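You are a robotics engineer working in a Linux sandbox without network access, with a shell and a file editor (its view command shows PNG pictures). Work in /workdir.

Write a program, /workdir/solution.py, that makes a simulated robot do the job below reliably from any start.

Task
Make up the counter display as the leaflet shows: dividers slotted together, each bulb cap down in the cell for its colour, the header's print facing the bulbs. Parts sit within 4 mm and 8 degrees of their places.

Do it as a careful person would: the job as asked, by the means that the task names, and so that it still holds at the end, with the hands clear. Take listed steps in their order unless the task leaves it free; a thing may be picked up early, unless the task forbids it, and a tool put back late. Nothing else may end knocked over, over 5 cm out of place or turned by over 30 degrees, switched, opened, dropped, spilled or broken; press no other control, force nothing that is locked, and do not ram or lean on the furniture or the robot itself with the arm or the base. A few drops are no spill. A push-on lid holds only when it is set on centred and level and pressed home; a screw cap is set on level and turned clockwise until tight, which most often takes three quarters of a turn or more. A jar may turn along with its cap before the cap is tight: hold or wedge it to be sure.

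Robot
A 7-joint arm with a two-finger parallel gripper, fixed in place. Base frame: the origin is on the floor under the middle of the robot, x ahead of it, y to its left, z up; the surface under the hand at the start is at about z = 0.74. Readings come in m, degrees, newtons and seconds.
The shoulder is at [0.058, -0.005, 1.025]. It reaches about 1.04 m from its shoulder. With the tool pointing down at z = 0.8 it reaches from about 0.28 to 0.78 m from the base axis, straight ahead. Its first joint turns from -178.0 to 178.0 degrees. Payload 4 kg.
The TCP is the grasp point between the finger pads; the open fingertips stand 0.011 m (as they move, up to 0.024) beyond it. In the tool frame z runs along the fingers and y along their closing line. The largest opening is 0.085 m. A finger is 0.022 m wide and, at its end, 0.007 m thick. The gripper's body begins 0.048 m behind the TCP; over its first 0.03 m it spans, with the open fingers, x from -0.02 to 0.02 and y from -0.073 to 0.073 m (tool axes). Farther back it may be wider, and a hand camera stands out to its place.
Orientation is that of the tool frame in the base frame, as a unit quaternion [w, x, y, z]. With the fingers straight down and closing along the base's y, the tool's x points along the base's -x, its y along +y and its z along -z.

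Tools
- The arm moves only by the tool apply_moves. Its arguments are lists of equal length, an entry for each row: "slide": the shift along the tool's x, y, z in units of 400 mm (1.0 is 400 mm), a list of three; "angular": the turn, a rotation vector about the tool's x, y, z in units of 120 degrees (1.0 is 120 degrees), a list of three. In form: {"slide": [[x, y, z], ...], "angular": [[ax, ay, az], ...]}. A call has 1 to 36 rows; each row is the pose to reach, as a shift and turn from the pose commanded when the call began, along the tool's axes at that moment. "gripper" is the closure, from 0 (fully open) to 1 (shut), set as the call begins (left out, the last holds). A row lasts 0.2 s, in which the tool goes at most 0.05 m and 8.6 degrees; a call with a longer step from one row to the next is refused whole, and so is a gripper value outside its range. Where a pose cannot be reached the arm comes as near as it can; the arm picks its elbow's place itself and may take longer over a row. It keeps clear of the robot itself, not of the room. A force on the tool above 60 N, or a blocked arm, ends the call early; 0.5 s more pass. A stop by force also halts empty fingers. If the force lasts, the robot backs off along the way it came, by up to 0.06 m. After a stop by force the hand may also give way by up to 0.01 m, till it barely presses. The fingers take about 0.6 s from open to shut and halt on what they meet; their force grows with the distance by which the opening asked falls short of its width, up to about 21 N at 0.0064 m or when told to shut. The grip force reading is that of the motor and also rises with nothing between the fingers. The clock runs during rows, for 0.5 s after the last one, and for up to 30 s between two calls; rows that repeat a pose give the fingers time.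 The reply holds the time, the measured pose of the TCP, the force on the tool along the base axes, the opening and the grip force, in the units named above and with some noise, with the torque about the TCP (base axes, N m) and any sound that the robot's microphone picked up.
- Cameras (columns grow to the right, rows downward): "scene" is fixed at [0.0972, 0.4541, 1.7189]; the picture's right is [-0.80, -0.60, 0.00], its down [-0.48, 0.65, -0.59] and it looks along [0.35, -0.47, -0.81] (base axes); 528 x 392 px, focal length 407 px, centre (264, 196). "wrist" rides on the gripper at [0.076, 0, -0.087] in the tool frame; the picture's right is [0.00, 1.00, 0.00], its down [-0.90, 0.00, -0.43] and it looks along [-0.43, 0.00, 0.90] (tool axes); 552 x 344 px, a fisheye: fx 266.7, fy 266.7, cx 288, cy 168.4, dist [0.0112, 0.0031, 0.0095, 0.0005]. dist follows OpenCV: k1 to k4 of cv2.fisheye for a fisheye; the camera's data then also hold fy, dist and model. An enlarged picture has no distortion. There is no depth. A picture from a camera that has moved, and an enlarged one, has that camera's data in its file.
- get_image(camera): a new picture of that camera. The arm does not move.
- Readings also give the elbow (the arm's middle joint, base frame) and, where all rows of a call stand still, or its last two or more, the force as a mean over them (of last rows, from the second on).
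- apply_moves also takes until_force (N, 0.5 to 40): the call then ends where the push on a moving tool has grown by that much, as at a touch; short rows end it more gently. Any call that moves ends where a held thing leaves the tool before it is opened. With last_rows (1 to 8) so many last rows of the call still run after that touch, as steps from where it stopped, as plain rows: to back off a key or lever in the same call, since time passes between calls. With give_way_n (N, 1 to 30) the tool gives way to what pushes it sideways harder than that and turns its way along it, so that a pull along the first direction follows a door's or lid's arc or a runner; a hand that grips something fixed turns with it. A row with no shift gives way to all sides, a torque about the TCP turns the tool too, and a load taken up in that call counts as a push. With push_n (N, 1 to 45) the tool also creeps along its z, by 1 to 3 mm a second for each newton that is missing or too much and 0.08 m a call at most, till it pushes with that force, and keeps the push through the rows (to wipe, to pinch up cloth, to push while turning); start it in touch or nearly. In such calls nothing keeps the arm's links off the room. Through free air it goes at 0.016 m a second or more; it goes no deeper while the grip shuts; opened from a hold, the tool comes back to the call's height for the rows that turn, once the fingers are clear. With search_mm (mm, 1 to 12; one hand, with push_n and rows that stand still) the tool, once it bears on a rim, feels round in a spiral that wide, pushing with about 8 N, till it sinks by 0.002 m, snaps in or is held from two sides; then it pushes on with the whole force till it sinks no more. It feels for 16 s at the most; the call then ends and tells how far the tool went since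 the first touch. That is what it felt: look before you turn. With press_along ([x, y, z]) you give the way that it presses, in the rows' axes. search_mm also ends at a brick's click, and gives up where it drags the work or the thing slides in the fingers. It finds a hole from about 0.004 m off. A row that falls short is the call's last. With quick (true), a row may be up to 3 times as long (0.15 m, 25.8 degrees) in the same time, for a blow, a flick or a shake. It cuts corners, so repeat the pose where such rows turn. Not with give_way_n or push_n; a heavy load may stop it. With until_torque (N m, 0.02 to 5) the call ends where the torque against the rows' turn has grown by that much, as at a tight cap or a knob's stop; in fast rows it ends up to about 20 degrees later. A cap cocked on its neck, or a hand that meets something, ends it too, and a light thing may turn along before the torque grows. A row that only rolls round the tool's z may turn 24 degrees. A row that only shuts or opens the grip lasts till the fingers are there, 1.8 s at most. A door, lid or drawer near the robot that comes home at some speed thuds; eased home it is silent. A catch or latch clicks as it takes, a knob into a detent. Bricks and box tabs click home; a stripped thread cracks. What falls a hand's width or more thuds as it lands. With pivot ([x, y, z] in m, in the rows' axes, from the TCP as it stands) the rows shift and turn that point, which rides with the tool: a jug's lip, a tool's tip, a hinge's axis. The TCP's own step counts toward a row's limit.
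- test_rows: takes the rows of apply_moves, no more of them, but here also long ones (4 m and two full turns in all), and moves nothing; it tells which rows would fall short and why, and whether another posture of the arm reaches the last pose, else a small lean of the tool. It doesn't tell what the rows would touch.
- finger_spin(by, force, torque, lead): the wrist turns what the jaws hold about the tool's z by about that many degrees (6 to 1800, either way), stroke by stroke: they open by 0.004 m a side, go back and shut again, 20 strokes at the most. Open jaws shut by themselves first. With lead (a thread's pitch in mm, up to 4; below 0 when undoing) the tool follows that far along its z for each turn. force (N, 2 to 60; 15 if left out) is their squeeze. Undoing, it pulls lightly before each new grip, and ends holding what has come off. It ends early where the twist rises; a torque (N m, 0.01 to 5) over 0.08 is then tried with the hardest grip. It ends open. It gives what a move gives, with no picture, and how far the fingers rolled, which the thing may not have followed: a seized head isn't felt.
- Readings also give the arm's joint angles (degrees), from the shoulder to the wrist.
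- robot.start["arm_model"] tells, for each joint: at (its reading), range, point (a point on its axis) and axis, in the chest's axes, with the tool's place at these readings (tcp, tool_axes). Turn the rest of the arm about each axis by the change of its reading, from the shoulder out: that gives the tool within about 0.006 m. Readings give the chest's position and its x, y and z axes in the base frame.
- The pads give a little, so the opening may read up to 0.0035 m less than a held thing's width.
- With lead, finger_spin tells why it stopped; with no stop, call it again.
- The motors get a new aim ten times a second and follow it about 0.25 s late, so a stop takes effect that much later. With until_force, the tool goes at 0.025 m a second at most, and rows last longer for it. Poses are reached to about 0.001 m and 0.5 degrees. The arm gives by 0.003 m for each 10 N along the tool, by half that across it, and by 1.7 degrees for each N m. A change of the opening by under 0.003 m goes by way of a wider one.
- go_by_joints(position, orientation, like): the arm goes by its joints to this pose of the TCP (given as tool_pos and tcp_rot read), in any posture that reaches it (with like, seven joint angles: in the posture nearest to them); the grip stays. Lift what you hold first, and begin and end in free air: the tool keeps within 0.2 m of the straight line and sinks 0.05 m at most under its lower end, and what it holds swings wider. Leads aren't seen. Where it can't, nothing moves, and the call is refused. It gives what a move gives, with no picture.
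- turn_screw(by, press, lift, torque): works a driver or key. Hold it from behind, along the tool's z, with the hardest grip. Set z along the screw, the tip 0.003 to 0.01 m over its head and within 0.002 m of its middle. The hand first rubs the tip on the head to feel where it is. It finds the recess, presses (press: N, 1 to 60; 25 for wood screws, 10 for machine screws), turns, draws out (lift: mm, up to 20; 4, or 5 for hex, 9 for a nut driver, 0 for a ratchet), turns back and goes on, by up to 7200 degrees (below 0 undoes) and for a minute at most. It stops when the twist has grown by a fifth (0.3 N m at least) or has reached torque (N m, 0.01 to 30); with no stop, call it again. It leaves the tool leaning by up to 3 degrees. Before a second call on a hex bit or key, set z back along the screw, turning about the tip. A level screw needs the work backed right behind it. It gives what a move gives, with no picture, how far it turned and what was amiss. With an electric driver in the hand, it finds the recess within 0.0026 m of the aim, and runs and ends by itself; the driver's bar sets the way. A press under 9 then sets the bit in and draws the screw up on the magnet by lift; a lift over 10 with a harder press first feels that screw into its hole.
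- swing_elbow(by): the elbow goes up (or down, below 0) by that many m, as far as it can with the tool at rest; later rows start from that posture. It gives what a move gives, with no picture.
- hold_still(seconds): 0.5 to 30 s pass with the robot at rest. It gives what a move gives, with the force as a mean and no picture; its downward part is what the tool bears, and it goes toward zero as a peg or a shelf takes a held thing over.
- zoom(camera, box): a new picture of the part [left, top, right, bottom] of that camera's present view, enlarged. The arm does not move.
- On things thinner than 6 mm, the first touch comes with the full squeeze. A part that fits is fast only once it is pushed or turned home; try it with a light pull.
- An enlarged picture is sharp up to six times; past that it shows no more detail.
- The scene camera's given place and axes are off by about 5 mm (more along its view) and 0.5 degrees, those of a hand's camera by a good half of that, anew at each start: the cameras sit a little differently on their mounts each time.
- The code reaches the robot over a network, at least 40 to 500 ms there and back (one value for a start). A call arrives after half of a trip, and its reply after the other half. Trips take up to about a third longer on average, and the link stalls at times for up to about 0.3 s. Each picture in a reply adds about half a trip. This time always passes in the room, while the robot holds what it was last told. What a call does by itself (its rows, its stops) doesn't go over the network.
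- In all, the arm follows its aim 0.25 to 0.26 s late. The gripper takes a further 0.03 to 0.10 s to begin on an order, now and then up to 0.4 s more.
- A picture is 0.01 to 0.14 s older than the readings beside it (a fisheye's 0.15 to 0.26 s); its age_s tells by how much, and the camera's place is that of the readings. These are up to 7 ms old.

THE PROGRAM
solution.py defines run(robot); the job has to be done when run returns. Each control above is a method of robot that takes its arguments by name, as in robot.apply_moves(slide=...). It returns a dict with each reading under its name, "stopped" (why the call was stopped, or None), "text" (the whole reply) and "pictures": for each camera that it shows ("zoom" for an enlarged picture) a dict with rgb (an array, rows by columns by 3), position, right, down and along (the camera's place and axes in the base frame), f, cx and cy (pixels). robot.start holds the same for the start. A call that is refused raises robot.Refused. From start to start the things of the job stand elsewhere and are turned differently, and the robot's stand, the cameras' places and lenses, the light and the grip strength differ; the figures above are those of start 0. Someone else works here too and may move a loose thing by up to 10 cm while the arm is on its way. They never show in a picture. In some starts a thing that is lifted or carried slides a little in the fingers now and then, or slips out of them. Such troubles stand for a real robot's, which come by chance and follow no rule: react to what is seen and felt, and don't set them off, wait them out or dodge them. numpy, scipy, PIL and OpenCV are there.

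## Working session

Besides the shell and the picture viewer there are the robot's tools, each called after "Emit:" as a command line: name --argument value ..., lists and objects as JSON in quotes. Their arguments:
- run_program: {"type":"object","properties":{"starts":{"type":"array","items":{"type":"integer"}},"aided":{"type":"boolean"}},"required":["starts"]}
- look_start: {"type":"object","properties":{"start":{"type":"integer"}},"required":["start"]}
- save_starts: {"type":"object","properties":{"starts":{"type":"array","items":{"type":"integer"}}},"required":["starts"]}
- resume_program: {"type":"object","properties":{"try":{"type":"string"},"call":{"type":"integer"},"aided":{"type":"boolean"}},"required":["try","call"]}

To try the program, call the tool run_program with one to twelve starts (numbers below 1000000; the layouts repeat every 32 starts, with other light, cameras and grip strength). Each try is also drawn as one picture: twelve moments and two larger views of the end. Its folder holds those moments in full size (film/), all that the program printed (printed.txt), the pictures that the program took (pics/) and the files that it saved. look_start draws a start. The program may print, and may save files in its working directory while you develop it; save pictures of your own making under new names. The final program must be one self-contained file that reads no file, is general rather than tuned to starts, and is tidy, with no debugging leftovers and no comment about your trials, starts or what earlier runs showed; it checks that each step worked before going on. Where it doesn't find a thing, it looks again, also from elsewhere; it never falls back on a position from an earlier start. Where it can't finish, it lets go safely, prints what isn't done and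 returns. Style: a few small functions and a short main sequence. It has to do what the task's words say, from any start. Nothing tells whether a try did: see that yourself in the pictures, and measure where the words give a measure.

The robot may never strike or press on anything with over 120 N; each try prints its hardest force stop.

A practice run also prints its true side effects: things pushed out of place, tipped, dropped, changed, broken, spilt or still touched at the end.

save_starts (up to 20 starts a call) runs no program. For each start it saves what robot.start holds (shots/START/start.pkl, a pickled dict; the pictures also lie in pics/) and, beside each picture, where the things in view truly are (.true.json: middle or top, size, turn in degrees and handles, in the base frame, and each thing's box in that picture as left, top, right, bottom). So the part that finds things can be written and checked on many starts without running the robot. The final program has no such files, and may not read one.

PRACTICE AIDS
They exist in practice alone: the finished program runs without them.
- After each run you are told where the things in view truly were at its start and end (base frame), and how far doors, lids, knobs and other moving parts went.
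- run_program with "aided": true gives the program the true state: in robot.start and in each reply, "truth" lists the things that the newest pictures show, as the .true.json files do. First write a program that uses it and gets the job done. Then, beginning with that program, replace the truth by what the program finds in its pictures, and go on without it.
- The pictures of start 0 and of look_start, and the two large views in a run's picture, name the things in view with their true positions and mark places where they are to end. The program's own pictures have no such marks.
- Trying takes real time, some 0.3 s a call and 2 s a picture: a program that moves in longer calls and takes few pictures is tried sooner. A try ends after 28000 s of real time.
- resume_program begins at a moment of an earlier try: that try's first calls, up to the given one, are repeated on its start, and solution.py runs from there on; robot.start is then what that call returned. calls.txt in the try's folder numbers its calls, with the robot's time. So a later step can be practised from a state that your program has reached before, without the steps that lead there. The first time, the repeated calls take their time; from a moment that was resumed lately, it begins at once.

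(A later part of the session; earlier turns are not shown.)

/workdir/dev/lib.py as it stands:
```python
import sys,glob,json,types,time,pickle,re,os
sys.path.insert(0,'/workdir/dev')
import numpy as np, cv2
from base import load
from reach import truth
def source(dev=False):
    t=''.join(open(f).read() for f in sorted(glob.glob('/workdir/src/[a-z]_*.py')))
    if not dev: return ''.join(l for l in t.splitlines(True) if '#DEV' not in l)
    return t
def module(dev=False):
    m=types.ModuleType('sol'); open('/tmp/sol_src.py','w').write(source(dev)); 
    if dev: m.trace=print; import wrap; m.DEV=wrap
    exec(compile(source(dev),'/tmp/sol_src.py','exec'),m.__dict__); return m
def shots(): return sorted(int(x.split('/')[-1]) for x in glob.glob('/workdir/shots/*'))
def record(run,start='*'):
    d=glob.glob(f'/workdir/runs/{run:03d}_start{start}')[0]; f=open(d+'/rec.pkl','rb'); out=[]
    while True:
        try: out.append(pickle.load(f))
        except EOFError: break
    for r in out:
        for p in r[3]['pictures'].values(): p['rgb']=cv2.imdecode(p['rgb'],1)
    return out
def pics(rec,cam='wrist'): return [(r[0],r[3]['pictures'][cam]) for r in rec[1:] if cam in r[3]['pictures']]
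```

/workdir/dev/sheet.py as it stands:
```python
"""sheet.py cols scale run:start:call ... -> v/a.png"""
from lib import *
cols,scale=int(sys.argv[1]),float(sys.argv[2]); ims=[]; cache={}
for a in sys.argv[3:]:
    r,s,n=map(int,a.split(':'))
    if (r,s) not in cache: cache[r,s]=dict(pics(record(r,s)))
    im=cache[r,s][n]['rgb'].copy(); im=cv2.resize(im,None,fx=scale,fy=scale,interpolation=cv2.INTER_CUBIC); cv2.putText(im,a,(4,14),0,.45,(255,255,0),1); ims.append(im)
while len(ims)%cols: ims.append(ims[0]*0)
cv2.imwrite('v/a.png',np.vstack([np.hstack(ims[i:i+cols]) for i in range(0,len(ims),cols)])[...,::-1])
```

```bash
cd /workdir; cat src/g_cards.py; diff -r /tmp/src_053 src | head -400
```

```text
# ---------------------------------------------------------------- dividers and header

CARD_GAP = 0.019
# How a card is pinched: the grip's depth, the depth of the line that the hand leans about, its leans, its opening.
PINCHES = {"header": (0.014, 0.007, range(-18, 19, 3), CARD_GAP),
           "standing": (0.011, 0.016, range(-30, 31, 3), CARD_GAP),
           "out of its slot": (0.011, 0.005, range(-30, 31, 3), 0.011),
           "lying": (0.011, 0.026, (-50, -45), 0.031)}
ASTRIDE = shift(0, 0.009, -0.018)  # from the pinch to where the fingers have both edges of a lying divider between them
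GRIP_OFFSETS = {"long divider": np.arange(-0.091, 0.1, 0.013), "short divider": (-0.062, -0.014, 0, 0.014, 0.062),
                "header": np.arange(-0.108, 0.11, 0.012)}


def card_outline(kind):
    length, _, height = CARD_SIZE[kind]
    return strokes(box(-length / 2, length / 2, -height, 0), 8)[:, 0] @ turn(X, 90)[:3, :3].T


def plan_card_grip(bench, slot, card, seat, pinch):
    """Chooses how to hold a card: (tool in the card's frame, the hand's lean across the card, its seat), or None.
    The lean keeps the hand off the header or brings the card within reach; the card follows it once lifted."""
    kind, (depth, hinge, rolls, opening) = RACK_SLOTS[slot], PINCHES[pinch]
    length, _, height = CARD_SIZE[kind]
    at_card = bench.obstacles(slot) + [card_solid(other, bench.tray @ place, 0.006) for other, place in bench.seated]
    at_tray, wide, narrow = bench.obstacles(slot, walls=False), hand_outline(opening), hand_outline(CARD_GAP)
    outline, rise = card_outline(kind), HOVER - seat[2, 3] + height

    def poses(offset, side, pitch, roll, flip):
        grip = shift(offset, 0, -depth) @ turn(Y, pitch) @ turn(UP, side) @ DOWN @ shift(z=-tips(0))
        return grip, shift(z=-hinge) @ turn(X, roll) @ shift(z=hinge), seat @ turn(UP, flip)

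    def costs(offset, side, pitch, roll, flip):
        yield 60 * abs(offset) + 0.7 * abs(pitch) + 0.6 * abs(roll)
        yield 500 * abs(offset) if kind == "header" else sight(offset, side, pitch)
        yield placing(offset, side, pitch, flip)
        grip, lean, place = poses(offset, side, pitch, roll, flip)
        pick = card @ lean @ (ASTRIDE if pinch == "lying" else shift()) @ grip
        yield max(strain(pick), strain(pick @ shift(z=-0.045)), strain(shift(z=0.03) @ pick))
        yield abs(twist(pick) - twist(bench.tray @ place @ grip)) / 60
        yield crowding(np.r_[placed(pick, wide), placed(pick @ shift(z=-0.045), wide),
                             placed(shift(z=0.03) @ card @ lean, outline)], at_card)

    @functools.cache
    def sight(offset, side, pitch):
        grip = poses(offset, side, pitch, 0, 0)[0]
        end = max(placed(inv(grip), [length / 2 * X, -length / 2 * X]), key=lambda point: point[0])
        slant = np.degrees(np.arctan2(CAMERA[0] - end[0], end[2] - CAMERA[2]))
        return 0.3 * abs(slant - 3) if -6 < slant < 25 else 25

    @functools.cache
    def placing(offset, side, pitch, flip):
        grip, _, place = poses(offset, side, pitch, 0, flip)
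        down = bench.tray @ place @ grip
        return max(strain(down), strain(shift(z=rise) @ down)) + crowding(placed(down, narrow), at_tray)

    best = cheapest(itertools.product(GRIP_OFFSETS[kind], (0, 180), range(-35, 36, 5), rolls,
                                      (0,) if kind == "header" else (0, 180)), costs)
    return best and poses(*best)


def find_header_end(bench, slot):
    """Looks closely at one end of the header, as neither shows once the hand is over its middle."""
    card = bench.card(slot)
    for target in sorted(placed(card, [0.087 * X, -0.087 * X]), key=lambda point: -norm(point - bench.tray[:3, 3])):
        view = look_at(bench, target, 0.17)
        seen = fit_card(view, "header", card)
        seen = seen if seen is None else fit_ends(view, "header", seen)
        DEV.card(seen, "header") #DEV
        if seen is not None:
            bench.rack = seen @ inv(card) @ bench.rack
            return True
    return False


def search_dividers(view, bench, yaws):
    """Finds the rack by its dividers. Its last place is favoured, lest a missing one pass for a shift by one slot."""
    found = [(favour * score, rack) for half, favour in ((0.01, 1.2), (0.14, 1.0))
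             for score, rack in search_rack(view, bench.slots[:-1], bench.rack[:2, 3], half, yaws, 0.002)]
    return sorted(found, key=lambda entry: -entry[0])


def spot_divider(view, kind, card):
    """Refines a divider's pose in the rack. After a slip it may stand in a trough beside its slot."""
    for guess in (card, card @ shift(y=-0.021), card @ shift(y=0.021)):
        seen = fit_card(view, kind, guess)
        if seen is not None and apart(seen, guess) < 0.012:
            return seen
    return card


def slid_along(view, kind, card):
    """Shifts a divider's pose along its length to where its top edge shows best."""
    marks = np.arange(-0.19, 0.19, 0.002)
    pixels = view.pixels(placed(card, grid(marks, (-0.001, 0, 0.001))))
    tone = np.nan_to_num(sample(view.card_tone(kind), pixels).max(0) - 0.03) * view.shows(pixels[1])
    covered = [np.clip(20 * tone, -1, 1)[np.abs(marks - mark) < CARD_SIZE[kind][0] / 2].sum() for mark in marks]
    return card @ shift(marks[np.argmax(covered - 100 * np.abs(marks))])


def find_card(bench, slot, disturbed):
    """Looks for the rack from above, by the cards that are still in it. Returns the card's pose, or None."""
    header, yaws = slot == LAST_SLOT, bearing(bench.rack[:, 0]) + np.arange(-40, 41, 2)
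    if header and find_header_end(bench, slot):
        return bench.card(slot)
    ahead = placed(bench.card(slot), -0.03 * header * Y)
    for distance, angle in ((0.28, None), (0.36, 90), (0.36, 270)):
        view = look_at(bench, ahead, distance, angle)
        found = search_header(view, ahead[:2], yaws) if header else search_dividers(view, bench, yaws)
        trace('   rack', [round(float(s), 2) for s, _ in found], found and apart(found[0][1], bench.rack)) #DEV
        if found and found[0][0] > 0.27:
            bench.rack = found[0][1]
            if not header:
                card = spot_divider(view, RACK_SLOTS[slot], bench.card(slot))
                return slid_along(view, RACK_SLOTS[slot], card) if disturbed else card
            if find_header_end(bench, slot):
                return bench.card(slot)
    return None


def lift_card(arm, kind, pose, held):
    """Pinches a card at the tool's pose and lifts it; held is the card's pose in the tool frame. True if it came."""
    if arm.feel(pose) and 0.0012 < arm.grip(0) < 0.009:
        arm.load = placed(held, card_outline(kind))
        if arm.line(shift(z=0.03) @ arm.pose, 0.008):
            return True
    let_go(arm, CARD_GAP)
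    return False


def take_card(bench, slot, seat, disturbed):
    """Lifts the card out of the rack. Returns its seat and its pose in the tool frame, or None."""
    arm, kind, found = bench.arm, RACK_SLOTS[slot], find_card(bench, slot, disturbed)
    if found is None:
        return None
    trace('   from slot', (placed(inv(bench.card(slot)), found[:3, 3]) * 1000).round(1)) #DEV
    in_slot = apart(found, bench.card(slot)) < 0.007
    pinch = "header" if kind == "header" else "standing" if in_slot else "out of its slot"
    plan = plan_card_grip(bench, slot, found, seat, pinch)
    if plan is None:
        raise Unfinished(f"a {kind} is out of reach")
    grip, lean, place = plan
    arm.travel(found @ lean @ grip @ shift(z=-0.045), PINCHES[pinch][3])
    view = arm.look()
    card = fit_card(view, kind, found)
    if card is None or apart(card, found) > 0.01:
        return None
    seen = None if kind == "header" else fit_ends(view, kind, card)
    card = card if seen is None else seen
    DEV.card(card, kind) #DEV
    if in_slot:
        bench.rack = card @ inv(bench.card(slot)) @ bench.rack
    return (place, inv(grip)) if lift_card(arm, kind, card @ lean @ grip, inv(grip)) else None
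diff -r /tmp/src_053/a_head.py src/a_head.py
31a32
> LAST_SLOT = max(RACK_SLOTS)
diff -r /tmp/src_053/b_view.py src/b_view.py
84,85c84,91
<     def tan(self, least=0.0):
<         return np.clip(6 * (self.rgb[..., 0] - self.rgb[..., 2] - least), 0, 1) * self.tinted(35, 13, 0.15)
---
>     def tan(self):
>         return np.clip(6 * (self.rgb[..., 0] - self.rgb[..., 2]), 0, 1) * self.tinted(35, 13, 0.15)
> 
>     def tan_face(self):
>         """Where a divider's face shows. Turned up to the light, it may be overexposed to a pale yellow."""
>         bleached = (self.picture["rgb"][..., 0] > 245) * (self.hsv[1] < 0.45) * self.tinted(55, 15, 0.12)
>         tinted = np.maximum(self.tinted(35, 13, 0.15), bleached)
>         return np.clip((6 + 10 * bleached) * (self.rgb[..., 0] - self.rgb[..., 2] - 0.13), 0, 1) * tinted
diff -r /tmp/src_053/c_arm.py src/c_arm.py
143,146c143,148
<         for radius, height in ((0.45, 1.08), (0.48, 1.05), (0.51, 1.02), (0.42, 1.1)):
<             pose = from_polar(azimuth, radius, height, yaw, 0, 0, 0)
<             self.line(shift(*(pose - self.pose)[:3, 3]) @ self.pose)
<             quaternion = np.roll(Rotation.from_matrix(pose[:3, :3]).as_quat(), 1)
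---
>         places = [from_polar(azimuth, radius, height, yaw, 0, 0, 0)
>                   for radius, height in ((0.45, 1.08), (0.48, 1.05), (0.51, 1.02), (0.42, 1.1), (0.45, 1.02))]
>         for start, goal in itertools.product(places, places):
>             if goal is places[0]:
>                 self.line(shift(*(start - self.pose)[:3, 3]) @ self.pose)
>             quaternion = np.roll(Rotation.from_matrix(goal[:3, :3]).as_quat(), 1)
148,149c150,151
<                 self._read(self.robot.go_by_joints(position=list(pose[:3, 3]), orientation=list(quaternion),
<                                                    like=[azimuth, 20, 0, 80, 0, 80, twist(pose) - 180]))
---
>                 self._read(self.robot.go_by_joints(position=list(goal[:3, 3]), orientation=list(quaternion),
>                                                    like=[azimuth, 20, 0, 80, 0, 80, twist(goal) - 180]))
diff -r /tmp/src_053/d_find.py src/d_find.py
43c43
<     y = max(RACK_SLOTS)
---
>     y = LAST_SLOT
54c54
<              for score, pose in search(view, [(view.tan(0.13), z, *shapes)], centre, half, yaws, 0.002)]
---
>              for score, pose in search(view, [(view.tan_face(), z, *shapes)], centre, half, yaws, 0.002)]
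diff -r /tmp/src_053/e_job.py src/e_job.py
79,81c79,88
< def look_at(arm, target, distance, angle=None, slant=0):
<     """A picture of the target from above; unless told otherwise, the wrist turns as little as it can."""
<     arm.travel(viewpoint(target, distance, np.clip(arm.joints[6] + 180, 30, 330) if angle is None else angle, slant))
---
> def look_at(bench, target, distance, angle=None, slant=0):
>     """A picture of the target from above, from farther off if the hand would meet the header in the rack.
>     Unless told otherwise, the wrist turns as little as it can."""
>     arm, hand = bench.arm, hand_outline(bench.arm.opening)
>     header = [] if bench.rack is None else [card_solid("header", bench.card(LAST_SLOT), 0.015)]
>     angle = np.clip(arm.joints[6] + 180, 30, 330) if angle is None else angle
>     while clearance(placed(viewpoint(target, distance, angle, slant), hand), header) < 0:
>         distance += 0.01
>         trace('NOTE higher look', distance) #DEV
>     arm.travel(viewpoint(target, distance, angle, slant))
85,89c92,96
< def look_along(arm, pose, distance):
<     """A picture from above in which the pose's x axis runs from side to side."""
<     angle = (bearing(pose[:3, 0]) - bearing(pose[:3, 3] - SHOULDER) - 90) % 180
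<     angles = [a for a in (angle, angle + 180) if 20 < a < 340]
<     return look_at(arm, pose[:3, 3], distance, min(angles, key=lambda a: abs(a - arm.joints[6] - 180)))
---
> def looks_along(bench, pose, distance):
>     """Pictures from above in which the pose's x axis runs from side to side: the handier way round, then the other."""
>     first, now = (bearing(pose[:3, 0]) - bearing(pose[:3, 3] - SHOULDER) - 90) % 180, bench.arm.joints[6] + 180
>     for angle in sorted((first, first + 180), key=lambda angle: (not 20 < angle < 340, abs(angle - now))):
>         yield look_at(bench, pose[:3, 3], distance, np.clip(angle, 20, 340))
107c114
<             view = look_at(arm, placed(guess, FLOOR * UP), 0.33)
---
>             view = look_at(bench, placed(guess, FLOOR * UP), 0.33)
118c125
<     slots, header = bench.slots[:-1], in_rack(max(RACK_SLOTS))
---
>     slots, header = bench.slots[:-1], in_rack(LAST_SLOT)
121c128
<         view = look_at(bench.arm, placed(guess, RACK_FOOT * UP), 0.38, angle)
---
>         view = look_at(bench, placed(guess, RACK_FOOT * UP), 0.38, angle)
135c142
<     views = [look_at(arm, middle + off * aside, distance, angle, slant)
---
>     views = [look_at(bench, middle + off * aside, distance, angle, slant)
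150c157
<         view = look_at(bench.arm, placed(bench.tray, FLOOR * UP), distance, angle)
---
>         view = look_at(bench, placed(bench.tray, FLOOR * UP), distance, angle)
164c171
<         found = read_plan(look_at(bench.arm, target, 0.38 - slant / 800, 25 if bench.arm.joints[6] < 0 else 335, slant))
---
>         found = read_plan(look_at(bench, target, 0.38 - slant / 800, 25 if bench.arm.joints[6] < 0 else 335, slant))
183c190
<             bench.note_bulbs(look_at(bench.arm, target, 0.36, 90 if bench.arm.joints[6] < 0 else 270))
---
>             bench.note_bulbs(look_at(bench, target, 0.36, 90 if bench.arm.joints[6] < 0 else 270))
diff -r /tmp/src_053/f_put.py src/f_put.py
47c47
< def free_spot(arm):
---
> def free_spot(bench):
50c50
<     for azimuth in bearing(arm.pose[:3, 3] - SHOULDER) + np.array([0, -25, 25]):
---
>     for azimuth in bearing(bench.arm.pose[:3, 3] - SHOULDER) + np.array([0, -25, 25]):
52c52
<         view = look_at(arm, target, 0.4)
---
>         view = look_at(bench, target, 0.4)
63c63
< def put_aside(arm):
---
> def put_aside(bench):
64a65
>     arm = bench.arm
66c67
<     spot = free_spot(arm)
---
>     spot = free_spot(bench)
diff -r /tmp/src_053/g_cards.py src/g_cards.py
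8a9
>            "out of its slot": (0.011, 0.005, range(-30, 31, 3), 0.011),
25,26c26,27
<     at_card, at_tray = bench.obstacles(slot), bench.obstacles(slot, walls=False)
<     wide, narrow = hand_outline(opening), hand_outline(CARD_GAP)
---
>     at_card = bench.obstacles(slot) + [card_solid(other, bench.tray @ place, 0.006) for other, place in bench.seated]
>     at_tray, wide, narrow = bench.obstacles(slot, walls=False), hand_outline(opening), hand_outline(CARD_GAP)
66c67
<         view = look_at(bench.arm, target, 0.17)
---
>         view = look_at(bench, target, 0.17)
83,85c84,104
< def find_card(bench, slot):
<     """Looks for the rack from above, by the cards that are still in it."""
<     header, yaws = RACK_SLOTS[slot] == "header", bearing(bench.rack[:, 0]) + np.arange(-40, 41, 2)
---
> def spot_divider(view, kind, card):
>     """Refines a divider's pose in the rack. After a slip it may stand in a trough beside its slot."""
>     for guess in (card, card @ shift(y=-0.021), card @ shift(y=0.021)):
>         seen = fit_card(view, kind, guess)
>         if seen is not None and apart(seen, guess) < 0.012:
>             return seen
>     return card
> 
> 
> def slid_along(view, kind, card):
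>     """Shifts a divider's pose along its length to where its top edge shows best."""
>     marks = np.arange(-0.19, 0.19, 0.002)
>     pixels = view.pixels(placed(card, grid(marks, (-0.001, 0, 0.001))))
>     tone = np.nan_to_num(sample(view.card_tone(kind), pixels).max(0) - 0.03) * view.shows(pixels[1])
>     covered = [np.clip(20 * tone, -1, 1)[np.abs(marks - mark) < CARD_SIZE[kind][0] / 2].sum() for mark in marks]
>     return card @ shift(marks[np.argmax(covered - 100 * np.abs(marks))])
> 
> 
> def find_card(bench, slot, disturbed):
>     """Looks for the rack from above, by the cards that are still in it. Returns the card's pose, or None."""
>     header, yaws = slot == LAST_SLOT, bearing(bench.rack[:, 0]) + np.arange(-40, 41, 2)
87c106
<         return True
---
>         return bench.card(slot)
90c109
<         view = look_at(bench.arm, ahead, distance, angle)
---
>         view = look_at(bench, ahead, distance, angle)
95,97c114,119
<             if not header or find_header_end(bench, slot):
<                 return True
<     return False
---
>             if not header:
>                 card = spot_divider(view, RACK_SLOTS[slot], bench.card(slot))
>                 return slid_along(view, RACK_SLOTS[slot], card) if disturbed else card
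>             if find_header_end(bench, slot):
>                 return bench.card(slot)
>     return None
110c132
< def take_card(bench, slot, seat):
---
> def take_card(bench, slot, seat, disturbed):
112,113c134,135
<     arm, kind = bench.arm, RACK_SLOTS[slot]
<     if not find_card(bench, slot):
---
>     arm, kind, found = bench.arm, RACK_SLOTS[slot], find_card(bench, slot, disturbed)
>     if found is None:
115c137,140
<     plan = plan_card_grip(bench, slot, bench.card(slot), seat, "header" if kind == "header" else "standing")
---
>     trace('   from slot', (placed(inv(bench.card(slot)), found[:3, 3]) * 1000).round(1)) #DEV
>     in_slot = apart(found, bench.card(slot)) < 0.007
>     pinch = "header" if kind == "header" else "standing" if in_slot else "out of its slot"
>     plan = plan_card_grip(bench, slot, found, seat, pinch)
119c144
<     arm.travel(bench.card(slot) @ lean @ grip @ shift(z=-0.045), CARD_GAP)
---
>     arm.travel(found @ lean @ grip @ shift(z=-0.045), PINCHES[pinch][3])
121,122c146,147
<     card = fit_card(view, kind, bench.card(slot))
<     if card is None or apart(card, bench.card(slot)) > 0.01:
---
>     card = fit_card(view, kind, found)
>     if card is None or apart(card, found) > 0.01:
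127c152,153
<     bench.rack = card @ inv(bench.card(slot)) @ bench.rack
---
>     if in_slot:
>         bench.rack = card @ inv(bench.card(slot)) @ bench.rack
diff -r /tmp/src_053/h_bulbs.py src/h_bulbs.py
78c78
<         put_aside(arm)
---
>         put_aside(bench)
91c91
<     view = look_at(bench.arm, centre, 0.22)
---
>     view = look_at(bench, centre, 0.22)
109c109
<         put_aside(bench.arm)
---
>         put_aside(bench)
131c131
<             bench.note_bulbs(look_at(arm, arm.pose[:3, 3] * [1, 1, 0] + (TABLE + GLOBE) * UP, 0.3))
---
>             bench.note_bulbs(look_at(bench, arm.pose[:3, 3] * [1, 1, 0] + (TABLE + GLOBE) * UP, 0.3))
diff -r /tmp/src_053/h_stray.py src/h_stray.py
8c8
< def measure_strip(arm, kind, guess):
---
> def measure_strip(bench, kind, guess):
10,13c10,16
<     view = look_along(arm, guess, 0.23)
<     score, strip = search_strip(view, kind, guess[:2, 3], 0.04, bearing(guess[:, 0]) + np.arange(-15, 16))
<     DEV.strip(score, fit_strip(view, kind, strip) if score > 0.45 else None, kind) #DEV
<     return fit_strip(view, kind, strip) if score > 0.45 else None
---
>     for view in looks_along(bench, guess, 0.23):
>         score, strip = search_strip(view, kind, guess[:2, 3], 0.04, bearing(guess[:, 0]) + np.arange(-15, 16))
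>         strip = fit_strip(view, kind, strip) if score > 0.45 else None
>         DEV.strip(score, strip, kind) #DEV
>         if strip is not None:
>             return strip
>     return None
16,20c19,22
< def find_stray(bench, slot):
<     """Looks under the hand, at the rack and at the tray for a divider that lies on its face."""
<     arm, kind, looked = bench.arm, RACK_SLOTS[slot], []
<     card = bench.card(slot)
<     below = shift(*(arm.pose - card)[:2, 3]) @ card
---
> def find_stray(bench, slot, sides):
>     """Looks under the hand, at the rack and at the tray, from one side or both, for a divider that lies on its face."""
>     kind, card, looked = RACK_SLOTS[slot], bench.card(slot), []
>     below = shift(*(bench.arm.pose - card)[:2, 3]) @ card
22,24c24,28
<         if all(norm((place - other)[:2, 3]) > 0.1 for other in looked):
<             looked.append(place)
<             score, guess = search_strip(look_along(arm, place, 0.34), kind, place[:2, 3], 0.14, np.arange(0, 180, 2))
---
>         if any(norm((place - other)[:2, 3]) < 0.1 for other in looked):
>             continue
>         looked.append(place)
>         for view in itertools.islice(looks_along(bench, place, 0.34), sides):
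>             score, guess = search_strip(view, kind, place[:2, 3], 0.14, np.arange(0, 180, 2))
26c30
<             strip = measure_strip(arm, kind, guess) if score > 0.42 else None
---
>             strip = measure_strip(bench, kind, guess) if score > 0.42 else None
43,44c47,48
<     return [shift(x, y, (RIM + BACK_RIM) / 2) @ turn(X, slope) @ turn(UP, yaw)
<             for x in (0.04, 0.09) for y in offsets for yaw in (90, 270)]
---
>     return [shift(x, y, (RIM + BACK_RIM) / 2) @ turn(X, slope) @ turn(UP, yaw + skew)
>             for x, skew in ((0.04, 0), (0.09, 0), (0.04, -20), (0.04, 20)) for y in offsets for yaw in (90, 270)]
53,55c57
<     bare = [rack] + bench.obstacles(slot, margin=0.0)[1:]
<     places = [rest for rest in rests(kind) if plan_card_grip(bench, slot, on_edge(bench.tray @ rest), seat, "lying")]
<     trace('   places', len(places)) #DEV
---
>     bare, places = [rack] + bench.obstacles(slot, margin=0.0)[1:], rests(kind)
70a73,76
>     @functools.cache
>     def standing_up(index):
>         return 0 if plan_card_grip(bench, slot, on_edge(bench.tray @ places[index]), seat, "lying") else np.inf
> 
71a78
>         yield 100 * abs(offset) + 60 * abs(places[index][0, 0])
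73d79
<         yield 100 * abs(offset)
78a85
>         yield standing_up(index)
81c88
<     options = itertools.product(offsets, range(-40, 41, 8), range(-12, 29, 4), (0, 180), range(len(places)))
---
>     options = itertools.product(offsets, range(-40, 41, 8), range(-28, 29, 4), (0, 180), range(len(places)))
128c135,139
<     return arm.glide([card @ inv(hinge) @ turn(turn_of(lean), share) @ hinge @ hand for share in np.linspace(1, 0, 10)])
---
>     turned = arm.glide([card @ inv(hinge) @ turn(turn_of(lean), part) @ hinge @ hand for part in np.linspace(1, 0, 10)])
>     if arm.opening < 0.0032:  # the fingers have seized it, but must still slide up along it
>         trace('NOTE seized', arm.opening) #DEV
>         arm.grip(0.007)
>     return turned
135c146
<     strip = None if rest is None else measure_strip(arm, kind, rest)
---
>     strip = None if rest is None else measure_strip(bench, kind, rest)
diff -r /tmp/src_053/i_seat.py src/i_seat.py
9c9
<     view = look_along(bench.arm, min(sides, key=lambda side: abs(norm(side[:3, 3] - SHOULDER) - 0.5)), 0.19)
---
>     view = next(looks_along(bench, min(sides, key=lambda side: abs(norm(side[:3, 3] - SHOULDER) - 0.5)), 0.19))
24d23
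<         released = arm.measured
29,30c28,30
<         arm.travel(released @ shift(z=-0.045), CARD_GAP)
<         if not lift_card(arm, kind, released, held):
---
>         pinch = bench.tray @ seat @ inv(held)
>         arm.travel(pinch @ shift(z=-0.045), CARD_GAP)
>         if not lift_card(arm, kind, pinch, held):
71c71
<             view = look_along(arm, bench.tray @ shift(0, -CELL, FLOOR) @ turn(UP, 90), 0.36)
---
>             view = next(looks_along(bench, bench.tray @ shift(0, -CELL, FLOOR) @ turn(UP, 90), 0.36))
85,86c85,86
<             strip = find_stray(bench, slot) if attempt and kind != "header" else None
<             taken = take_card(bench, slot, seat) if strip is None else take_stray(bench, slot, strip, seat)
---
>             strip = find_stray(bench, slot, min(attempt, 2)) if attempt and kind != "header" else None
>             taken = take_card(bench, slot, seat, attempt > 0) if strip is None else take_stray(bench, slot, strip, seat)
diff -r /tmp/src_053/z_main.py src/z_main.py
18c18
<     set_card(bench, max(RACK_SLOTS), shift(0, HEADER_SLOT, SEAT + CARD_SIZE["header"][2]))
---
>     set_card(bench, LAST_SLOT, shift(0, HEADER_SLOT, SEAT + CARD_SIZE["header"][2]))
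21c21
< def withdraw(arm):
---
> def withdraw(bench):
22a23
>     arm = bench.arm
25c26
<             put_aside(arm)
---
>             put_aside(bench)
27c28
<         look_at(arm, arm.pose[:3, 3] * [1, 1, 0] + TABLE * UP, 0.4)
---
>         look_at(bench, arm.pose[:3, 3] * [1, 1, 0] + TABLE * UP, 0.4)
37c38
<         withdraw(bench.arm)
---
>         withdraw(bench)
```

```bash
cd /workdir; cat src/e_job.py | sed -n 1,80p; cat lg.sh; ls runs | tail -8; cat dev/x_drop3.py
```

```text
# ---------------------------------------------------------------- what is known of the bench

class Bench:
    """Where the things stand, as last seen."""

    def __init__(self, arm):
        self.arm = arm
        self.tray = self.rack = self.leaflet = self.plan = None
        self.slots, self.loose, self.seated, self.filled = list(RACK_SLOTS), [], [], 0

    def card(self, slot):
        return self.rack @ in_rack(slot)

    def bulbs(self, colour):
        """The loose bulbs of a colour, the handiest first. Those printed on the leaflet do not count."""
        centres = [centre for c, centre in self.loose if c == colour and norm(centre - SHOULDER) < 0.9
                   and clearance(centre[None], self.arm.keep_off) > 0]
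        return sorted(centres, key=lambda centre: norm((centre - self.tray[:3, 3])[:2]) - 20 * centre[2])

    def forget(self, centre):
        self.loose = [entry for entry in self.loose if norm((entry[1] - centre)[:2]) > 1.2 * GLOBE]

    def obstacles(self, but=None, walls=True, margin=0.005):
        """What the hand must keep off, each with a margin, but for the card of a slot or the bulb of a cell."""
        solids = [solid(shift(z=TABLE), (-2, -2, -1), (2, 2, 0.4 * margin)), *self.arm.keep_off]
        solids += [card_solid(RACK_SLOTS[slot], self.card(slot), margin) for slot in self.slots if slot != but]
        solids += [card_solid(kind, self.tray @ seat, 0.0) for kind, seat in self.seated]
        solids += [bulb_solid(shift(*centre), 0.004) for _, centre in self.loose]
        solids += [bulb_solid(self.tray @ in_cell(cell), 0.0) for cell in CELLS[:self.filled] if cell != but]
        if walls:
            solids += [solid(self.tray, (x0, y0, 0), (x1, y1, top), 0.6 * margin) for x0, x1, y0, y1, top in TRAY_PARTS]
        return solids

    def note_bulbs(self, view):
        """Updates the loose bulbs: those that the view shows, and those that it should show but does not."""
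        seen, kept = spot_bulbs(view), []
        for colour, centre in self.loose:
            pixel, sight = view.pixels(centre), unit(centre - view.origin)
            again = any(colour == c and norm(np.cross(sight, other - view.origin)) < GLOBE for c, other in seen)
            gone = view.shows(pixel, 5) and sample(view.table(), pixel[None, None])[0, 0] > 0.5
            if not again and not gone:
                kept.append((colour, centre))
        self.loose = kept + [(colour, at_rest(view, centre)) for colour, centre in seen]
        for cell in CELLS[:self.filled]:
            self.forget(placed(self.tray, cell))


def in_rack(slot):
    return shift(0, slot, RACK_FOOT + CARD_SIZE[RACK_SLOTS[slot]][2])


def in_cell(cell):
    return shift(*cell) @ shift(z=SEAT + STEM)


def bulb_solid(bulb, margin):
    return solid(bulb, (0, 0, -STEM), (0, 0, 0), GLOBE + margin)


def card_solid(kind, card, margin):
    length, thickness, height = CARD_SIZE[kind]
    return solid(card, (-length / 2, -thickness / 2, -height), (length / 2, thickness / 2, 0), margin)


def at_rest(view, centre):
    """Moves a globe along its line of sight to the height of a standing or a lying bulb, if it is near that."""
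    z = min(TABLE + STEM, TABLE + GLOBE, key=lambda z: abs(z - centre[2]))
    return view.at_height(view.pixels(centre), z) if abs(z - centre[2]) < 0.02 else centre


def crowding(points, solids):
    """A cost for coming too near the obstacles."""
    gap = clearance(points, solids)
    return np.inf if gap < -0.004 else 8000 * max(0.0, 0.002 - gap)


def look_at(bench, target, distance, angle=None, slant=0):
    """A picture of the target from above, from farther off if the hand would meet the header in the rack.
#!/bin/bash
# lg.sh run from to : compact log between call numbers
f=runs/$1/log.txt
awk -v a=${2:-0} -v b=${3:-9999} '/^  #/{n=substr($1,2)+0} n>=a&&n<=b' $f | sed -e 's/ j=\[[^]]*\]//' -e 's/apply_moves/mv/' -e "s/get_image {'camera': 'wrist'}.*/img/" -e 's/ T=\[[^]]*\]//' -e "s/'//g" -e 's/until_force/uf/' -e 's/the force on the tool changed by as much as was asked/force/' -e 's/; the commanded pose is now the measured one//' -e 's/np.float64//g' | cut -c1-${4:-200}
064_start1019
064_start1022
065_start1001
065_start1004
065_start1006
065_start1015
065_start1019
065_start1028


_lift_card = lift_card
PENDING = []
def lift_card(arm, kind, pose, held):
    ok = _lift_card(arm, kind, pose, held)
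    if ok and PENDING:
        dist = PENDING.pop()
        way = unit((BENCH.tray - arm.pose)[:3, 3] * [1, 1, 0])
        up = shift(z=RNG.choice([0.84, 0.968, 0.968]) - arm.pose[2, 3]) @ arm.pose
        if twist(up) is None:
            up = shift(*unit((SHOULDER - up[:3, 3]) * [1, 1, 0]) * 0.02) @ up
        arm.line(shift(*dist * way + RNG.uniform(-0.004, 0.004) * BENCH.rack[:3, 1]) @ up, 0.04)
        trace('NOTE test drop', kind, round(dist, 3))
        arm.load = arm.load[:0]
        arm.line(shift(*0.003 * way) @ arm.pose @ turn(UP, RNG.uniform(-3, 3)), 0.03, gripper=0.8)
        arm.robot.hold_still(seconds=1.0)
        raise Slipped("staged")
    return ok


def run(robot):
    global BENCH, RNG
    BENCH = bench = Bench(Arm(robot))
    survey(bench); read_leaflet(bench); find_rack(bench)
    RNG = np.random.default_rng(int(abs(bench.tray[0, 3]) * 1e3) // 3 + SEED)
    top = FLOOR + CARD_SIZE["long divider"][2]
    jobs = [(slot, shift(0, y, top)) for slot, y in ((0.042, CELL / 2), (0.084, -CELL / 2))]
    jobs += [(slot, shift(x, 0, top) @ turn(UP, 90)) for slot, x in ((0.0, -CELL), (-0.042, 0), (-0.084, CELL))]
    done = 0
    try:
        for slot, seat in jobs:
            PENDING[:] = [float(RNG.uniform(0, 0.008))]
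            set_card(bench, slot, seat); done += 1
    except Unfinished as e:
        print('UNFINISHED', e)
    print('DONE', done)
    look_at(bench, placed(bench.card(jobs[min(done, 4)][0]), np.zeros(3)), 0.36)
SEED = 0
```

```bash
cd /workdir; for s in 1019 1015 1028; do echo == $s; grep -n -E "NOTE|stray|could not|isn't|not " runs/065_start$s/printed.txt | cut -c1-170 | tail -22; done
```

```text
== 1019
5:UNFINISHED a short divider could not be taken
== 1015
4:UNFINISHED a short divider could not be taken
== 1028
5:UNFINISHED a short divider could not be taken
```

```bash
cd /workdir; for s in 1019 1015 1028; do echo == $s; grep -n -E "NOTE|stray" runs/065_start$s/log.txt | cut -c1-170 | tail -22; done
```

```text
== 1019
394:   stray 0.09638747 [-0.052   0.6796  0.742 ]
398:   stray 0.1829091 [-0.04    0.6796  0.742 ]
401:   stray 0.1065548 [-0.052   0.6716  0.742 ]
405:   stray 0.081566535 [-0.064   0.6636  0.742 ]
408:   stray 0.3466281 [0.226  0.4827 0.742 ]
412:   stray 0.29058838 [0.228  0.4967 0.742 ]
415:   stray 0.357069 [0.3201 0.5498 0.774 ]
419:   stray 0.288197 [0.3221 0.5558 0.742 ]
434:   stray 0.34669232 [0.2153 0.484  0.742 ]
438:   stray 0.3812833 [0.2333 0.496  0.742 ]
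441:   stray 0.13598795 [-0.052   0.6716  0.742 ]
445:   stray 0.1070602 [-0.054   0.6676  0.742 ]
448:   stray 0.24836148 [0.3221 0.5558 0.742 ]
452:   stray 0.3692916 [0.3181 0.5518 0.774 ]
467:   stray 0.09426902 [-0.0487  0.6795  0.758 ]
471:   stray 0.15642336 [-0.0387  0.6795  0.742 ]
474:   stray 0.107199185 [-0.054   0.6676  0.742 ]
478:   stray 0.10280005 [-0.054   0.6696  0.742 ]
481:   stray 0.43980777 [0.228  0.4847 0.742 ]
491:   stray 0.34884316 [0.228  0.4947 0.742 ]
494:   stray 0.3506935 [0.3201 0.5498 0.774 ]
498:   stray 0.2842856 [0.3221 0.5558 0.742 ]
== 1015
307:   stray 0.19239101 [0.4319 0.1788 0.742 ]
311:   stray 0.3682957 [0.4299 0.1608 0.742 ]
314:   stray 0.26776427 [0.4358 0.1941 0.758 ]
318:   stray 0.3134699 [0.4458 0.1941 0.742 ]
332:   stray 0.108575396 [0.477 0.427 0.742]
336:   stray 0.15702346 [0.429 0.437 0.742]
339:   stray 0.19152558 [0.4299 0.1728 0.742 ]
343:   stray 0.40845174 [0.4439 0.1748 0.774 ]
346:   stray 0.2933036 [0.4338 0.1981 0.758 ]
350:   stray 0.31902906 [0.4458 0.1961 0.742 ]
364:   stray 0.08950213 [0.4795 0.4228 0.742 ]
368:   stray 0.14862034 [0.4295 0.4388 0.742 ]
371:   stray 0.1726449 [0.4319 0.1838 0.742 ]
375:   stray 0.42923307 [0.4419 0.1758 0.774 ]
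385:   stray 0.2976563 [0.4298 0.1961 0.742 ]
389:   stray 0.3343066 [0.4458 0.1961 0.742 ]
403:   stray 0.103959545 [0.4374 0.4299 0.742 ]
407:   stray 0.14044817 [0.4314 0.4399 0.742 ]
410:   stray 0.17545202 [0.4319 0.1828 0.742 ]
414:   stray 0.41791746 [0.4419 0.1768 0.774 ]
417:   stray 0.2666913 [0.4358 0.1981 0.758 ]
421:   stray 0.32367495 [0.4638 0.1721 0.742 ]
== 1028
399:   stray 0.076061845 [0.2084 0.6513 0.758 ]
403:   stray 0.065551415 [0.0184 0.5173 0.742 ]
406:   stray 0.15854448 [0.3829 0.303  0.742 ]
410:   stray 0.18930624 [0.3069 0.427  0.742 ]
425:   stray 0.1140771 [0.2509 0.3651 0.742 ]
429:   stray 0.21681228 [0.3069 0.4271 0.758 ]
432:   stray 0.105477415 [0.2124 0.6753 0.79  ]
436:   stray 0.0942712 [0.0264 0.5173 0.742 ]
439:   stray 0.16264422 [0.3849 0.305  0.742 ]
443:   stray 0.20260763 [0.3869 0.373  0.742 ]
458:   stray 0.12935635 [0.2668 0.3726 0.742 ]
462:   stray 0.21584825 [0.3228 0.4246 0.742 ]
465:   stray 0.08466057 [0.2044 0.6453 0.774 ]
469:   stray 0.07789661 [0.0244 0.5193 0.742 ]
472:   stray 0.18970405 [0.3849 0.307  0.742 ]
476:   stray 0.21763885 [0.3869 0.373  0.742 ]
491:   stray 0.12413813 [0.2602 0.3774 0.742 ]
495:   stray 0.22391924 [0.3222 0.4254 0.742 ]
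498:   stray 0.08586124 [0.2044 0.6453 0.774 ]
502:   stray 0.049506325 [0.0264 0.5173 0.742 ]
505:   stray 0.14458188 [0.3829 0.301  0.742 ]
509:   stray 0.20272604 [0.3869 0.373  0.742 ]
```

```bash
cd /workdir; for s in 1019 1015 1028; do echo == $s; grep -n -E "NOTE" runs/065_start$s/log.txt | cut -c1-190 | tail -8; done; ./lg.sh 065_start1015 190 235 190
```

```text
== 1019
181:NOTE card slipped
239:NOTE test drop short divider 0.005
242:NOTE card slipped
251:NOTE strip 0.8 [-0.025  0.68   0.757] top toward -148 slope 0.2
255:NOTE edge plan (np.float64(-0.089), -16, 24, 0, 0) [8.9, 17.6, 1.6, 0.0, 0.0, 0.0]
260:NOTE edge grip off [-0.0006 -0.0008 -0.0002]
268:NOTE flipped
275:NOTE strip 0.88 [0.31  0.537 0.791] top toward -144 slope -0.6
== 1015
127:NOTE flipped
134:NOTE strip 0.86 [0.421 0.225 0.792] top toward -99 slope 6.0
186:NOTE card slipped
195:NOTE strip 0.88 [0.503 0.428 0.757] top toward 172 slope -1.2
199:NOTE edge plan (np.float64(-0.089), -24, 24, 0, 2) [8.9, 21.6, 0.0, 0.0, 0.0, 0.0]
204:NOTE edge grip off [-0.0006 -0.0008  0.0004]
213:NOTE flipped
220:NOTE strip 0.88 [0.445 0.174 0.791] top toward -98 slope -0.1
== 1028
271:NOTE test drop short divider 0.006
274:NOTE card slipped
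283:NOTE strip 0.86 [0.084 0.548 0.757] top toward 32 slope -0.5
287:NOTE edge plan (np.float64(0.089), 0, 8, 180, 2) [8.9, 1.1, 0.0, 0.0, 0.0, 0.0]
290:NOTE edge grip off [-0.0007  0.0005  0.0004]
298:NOTE flipped
305:NOTE strip 0.8 [0.361 0.32  0.79 ] top toward 152 slope -1.1
319:NOTE seized 0.0025
  #190 mv {rows: 15} t=442.7 p=[0.474, 0.289, 1.0247] F=[0.0, 0.6, 0.5] w=0.0189 g=0.0  
  #191 img
   stray 0.19239101 [0.4319 0.1788 0.742 ]
  #192 mv {rows: 18} t=449.2 p=[0.4725, 0.2739, 1.0241] F=[-0.6, 0.4, 0.2] w=0.0189 g=0.0  
  #193 mv {rows: 9} t=451.8 p=[0.4711, 0.2691, 1.0239] F=[0.4, 1.2, 0.0] w=0.0189 g=0.1  
  #194 img
   stray 0.3682957 [0.4299 0.1608 0.742 ]
  #195 mv {rows: 15} t=457.6 p=[0.4157, 0.126, 1.0275] F=[-0.3, -0.8, 0.1] w=0.0189 g=0.1  
  #196 img
   stray 0.26776427 [0.4358 0.1941 0.758 ]
  #197 mv {rows: 17} t=463.9 p=[0.4288, 0.1263, 1.0274] F=[0.3, -0.6, -0.4] w=0.0189 g=0.0  
  #198 mv {rows: 9} t=466.5 p=[0.4332, 0.1258, 1.027] F=[0.2, -0.1, 0.5] w=0.0189 g=0.2  
  #199 img
   stray 0.3134699 [0.4458 0.1941 0.742 ]
  #200 mv {rows: 11} t=471.6 p=[0.542, 0.4364, 0.9599] F=[-0.2, 0.5, 0.6] w=0.0189 g=0.0  
  #201 img
   rack [0.4, 0.33, 0.05, 0.04] 4.2805945277038164e-19
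   card fit [ 0.0042 -0.4136] 1 40
   card fit [0. 0.] 0 40
   card fit [ 0.0108 -0.8184] 1 40
   from slot [0. 0. 0.]
GRIP (-0.014, 0, 0, 0, 0) 2.850408181021253
  #202 mv {gripper: 0.776, rows: 21} t=477.3 p=[0.5242, 0.4482, 0.8352] F=[-0.5, -0.3, 0.1] w=0.0189 g=0.0  
  #203 img
   card fit [0. 0.] 0 42
  #204 mv {rows: 18} t=482.0 p=[0.5325, 0.4434, 1.0207] F=[0.4, 0.6, 0.0] w=0.0189 g=0.1  
  #205 img
   stray 0.108575396 [0.477 0.427 0.742]
  #206 mv {rows: 18} t=488.6 p=[0.5185, 0.4474, 1.0224] F=[0.1, 0.2, 0.6] w=0.0189 g=0.1  
  #207 mv {rows: 9} t=491.1 p=[0.514, 0.4476, 1.0214] F=[0.3, 0.4, 0.3] w=0.0189 g=0.0  
  #208 img
   stray 0.15702346 [0.429 0.437 0.742]
  #209 mv {rows: 15} t=497.1 p=[0.4724, 0.2884, 1.0239] F=[0.5, -0.2, -0.1] w=0.0189 g=0.1  
  #210 img
   stray 0.19152558 [0.4299 0.1728 0.742 ]
  #211 mv {rows: 18} t=503.6 p=[0.4714, 0.2744, 1.0246] F=[-0.2, 0.4, 0.0] w=0.0189 g=0.0  
  #212 mv {rows: 9} t=506.2 p=[0.4713, 0.2684, 1.0247] F=[-0.8, -0.1, -0.4] w=0.0189 g=0.0  
  #213 img
   stray 0.40845174 [0.4439 0.1748 0.774 ]
  #214 mv {rows: 15} t=512.1 p=[0.4144, 0.1269, 1.0273] F=[-0.4, -0.6, 0.7] w=0.0189 g=0.2  
  #215 img
   stray 0.2933036 [0.4338 0.1981 0.758 ]
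  #216 mv {rows: 17} t=518.4 p=[0.4293, 0.1258, 1.027] F=[0.3, 0.3, -0.3] w=0.0189 g=0.1  
  #217 mv {rows: 9} t=520.9 p=[0.4344, 0.1259, 1.0266] F=[-1.4, -0.1, -0.1] w=0.0189 g=0.0  
  #218 img
   stray 0.31902906 [0.4458 0.1961 0.742 ]
  #219 mv {rows: 11} t=526.1 p=[0.5404, 0.4383, 0.9614] F=[0.0, -0.2, -0.3] w=0.0189 g=0.0  
  #220 img
   rack [0.39, 0.33, 0.05, 0.04] 0.0020000000000000018
   card fit [ 0.0042 -0.0472] 2 40
   card fit [0. 0.] 0 40
   card fit [0.0117 0.1066] 2 40
   from slot [0. 0. 0.]
GRIP (-0.014, 0, 0, 0, 0) 2.8525556360464877
  #221 mv {gripper: 0.776, rows: 21} t=531.8 p=[0.5217, 0.4426, 0.8329] F=[-0.1, -0.6, -0.1] w=0.0189 g=0.0  
  #222 img
   card fit [0. 0.] 0 44
  #223 mv {rows: 18} t=536.5 p=[0.5307, 0.4409, 1.021] F=[1.2, 0.5, 0.4] w=0.0189 g=0.1  
  #224 img
   stray 0.08950213 [0.4795 0.4228 0.742 ]
  #225 mv {rows: 18} t=543.1 p=[0.5186, 0.444, 1.0213] F=[-0.5, -0.4, 1.5] w=0.0189 g=0.0  
  #226 mv {rows: 9} t=545.6 p=[0.5123, 0.444, 1.0216] F=[-0.3, -0.6, 0.2] w=0.0189 g=0.0  
  #227 img
   stray 0.14862034 [0.4295 0.4388 0.742 ]
  #228 mv {rows: 15} t=551.5 p=[0.474, 0.2867, 1.0255] F=[0.8, 0.5, 0.2] w=0.0189 g=0.1  
  #229 img
   stray 0.1726449 [0.4319 0.1838 0.742 ]
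  #230 mv {rows: 18} t=558.1 p=[0.4734, 0.2742, 1.0236] F=[1.4, -0.5, 0.6] w=0.0189 g=0.0  
  #231 mv {rows: 9} t=560.7 p=[0.4721, 0.2685, 1.0238] F=[0.1, 0.0, 0.1] w=0.0189 g=0.0  
  #232 img
   stray 0.42923307 [0.4419 0.1758 0.774 ]
  #233 mv {rows: 8} t=565.2 p=[0.4412, 0.1456, 0.9118] F=[0.7, 0.5, -0.4] w=0.0189 g=0.1  
  #234 img
   strip none 0.23387782
  #235 mv {rows: 19} t=570.5 p=[0.4447, 0.19, 0.9701] F=[-1.2, 0.0, 0.1] w=0.0189 g=0.1  
```

```bash
cd /workdir; ./lg.sh 065_start1015 158 191 190; python dev/sheet.py 2 1.6 065:1015:169 065:1015:191 065:1015:196 065:1015:199 2>&1 | tail -3
```

```text
  #158 img
   stray 0.1077841 [0.48   0.4375 0.742 ]
  #159 mv {rows: 18} t=357.6 p=[0.5146, 0.429, 1.0223] F=[0.6, 0.8, 0.1] w=0.0189 g=0.0  
  #160 mv {rows: 9} t=360.1 p=[0.5102, 0.4289, 1.0218] F=[1.0, -1.0, 0.0] w=0.0189 g=0.2  
  #161 img
   stray 0.18944715 [0.43   0.4415 0.742 ]
  #162 mv {rows: 5} t=364.0 p=[0.4982, 0.429, 0.9622] F=[0.5, 1.5, 1.0] w=0.0189 g=0.1  
  #163 img
   rack [0.62, 0.52, 0.08, 0.01] 0.006000000000000005
   card fit [0. 0.] 0 40
   card fit [0. 0.] 0 40
   card fit [0. 0.] 0 40
   from slot [0. 0. 0.]
GRIP (-0.014, 0, 0, 0, 0) 2.8590540217193032
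  #164 mv {gripper: 0.776, rows: 17} t=368.9 p=[0.5245, 0.4407, 0.8333] F=[0.2, 0.3, -1.1] w=0.0189 g=0.0  
  #165 img
   card fit [0. 0.] 0 42
  #166 mv {rows: 18} t=373.6 p=[0.5323, 0.436, 1.0213] F=[-0.4, -0.2, 0.5] w=0.0189 g=0.0  
  #167 img
   stray 0.090729125 [0.4789 0.4212 0.742 ]
  #168 mv {rows: 18} t=380.2 p=[0.519, 0.4401, 1.0201] F=[-0.1, -0.9, -0.6] w=0.0189 g=0.0  
  #169 mv {rows: 9} t=382.7 p=[0.5132, 0.4401, 1.0199] F=[-0.4, 0.0, -0.1] w=0.0189 g=0.0  
  #170 img
   stray 0.19780527 [0.4289 0.4352 0.742 ]
  #171 mv {rows: 15} t=388.6 p=[0.4729, 0.2839, 1.0256] F=[0.2, -0.3, -0.3] w=0.0189 g=0.1  
  #172 img
   stray 0.17172928 [0.4339 0.1848 0.742 ]
  #173 mv {rows: 18} t=395.1 p=[0.4724, 0.2694, 1.0238] F=[0.1, 0.4, 0.5] w=0.0189 g=0.0  
  #174 mv {rows: 9} t=397.6 p=[0.4716, 0.2643, 1.0236] F=[0.4, -0.6, -0.4] w=0.0189 g=0.0  
  #175 img
   stray 0.40131527 [0.4419 0.1768 0.774 ]
  #176 mv {rows: 15} t=403.5 p=[0.4148, 0.1259, 1.0292] F=[-0.3, 0.3, 0.3] w=0.0189 g=0.1  
  #177 img
   stray 0.27781296 [0.4418 0.1901 0.774 ]
  #178 mv {rows: 17} t=409.8 p=[0.4292, 0.1262, 1.0265] F=[0.0, -0.5, 0.1] w=0.0189 g=0.2  
  #179 mv {rows: 9} t=412.3 p=[0.4342, 0.1262, 1.0263] F=[-0.1, -0.1, 0.7] w=0.0189 g=0.0  
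  #180 img
   stray 0.31390864 [0.4638 0.1701 0.742 ]
  #181 mv {rows: 11} t=417.4 p=[0.5422, 0.4286, 0.9627] F=[-0.3, 0.3, -0.6] w=0.0189 g=0.1  
  #182 img
   rack [0.41, 0.34, 0.07, 0.04] 0.008000000000000007
   card fit [-0.0054  0.521 ] 1 40
   card fit [0. 0.] 0 40
   card fit [-0. -0.] 0 40
   from slot [0. 0. 0.]
GRIP (-0.014, 0, 0, 0, 0) 2.850408181021253
  #183 mv {gripper: 0.776, rows: 21} t=423.1 p=[0.5239, 0.4457, 0.8303] F=[0.1, -0.5, 1.4] w=0.0189 g=0.1  
  #184 img
   card fit [0. 0.] 0 42
  #185 mv {rows: 18} t=427.8 p=[0.5315, 0.4432, 1.021] F=[-0.2, -0.5, -0.9] w=0.0189 g=0.1  
  #186 img
   stray 0.08389318 [0.4347 0.4275 0.742 ]
  #187 mv {rows: 18} t=434.3 p=[0.5192, 0.4451, 1.0208] F=[-1.3, -0.2, 0.0] w=0.0189 g=0.1  
  #188 mv {rows: 9} t=436.9 p=[0.5138, 0.446, 1.021] F=[-0.3, 0.9, 0.6] w=0.0189 g=0.1  
  #189 img
   stray 0.1632909 [0.4307 0.4375 0.742 ]
  #190 mv {rows: 15} t=442.7 p=[0.474, 0.289, 1.0247] F=[0.0, 0.6, 0.5] w=0.0189 g=0.0  
  #191 img
   stray 0.19239101 [0.4319 0.1788 0.742 ]
    im=cache[r,s][n]['rgb'].copy(); im=cv2.resize(im,None,fx=scale,fy=scale,interpolation=cv2.INTER_CUBIC); cv2.putText(im,a,(4,14),0,.45,(255,255,0),1); ims.append(im)
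       ~~~~~~~~~~^^^
KeyError: 169
```

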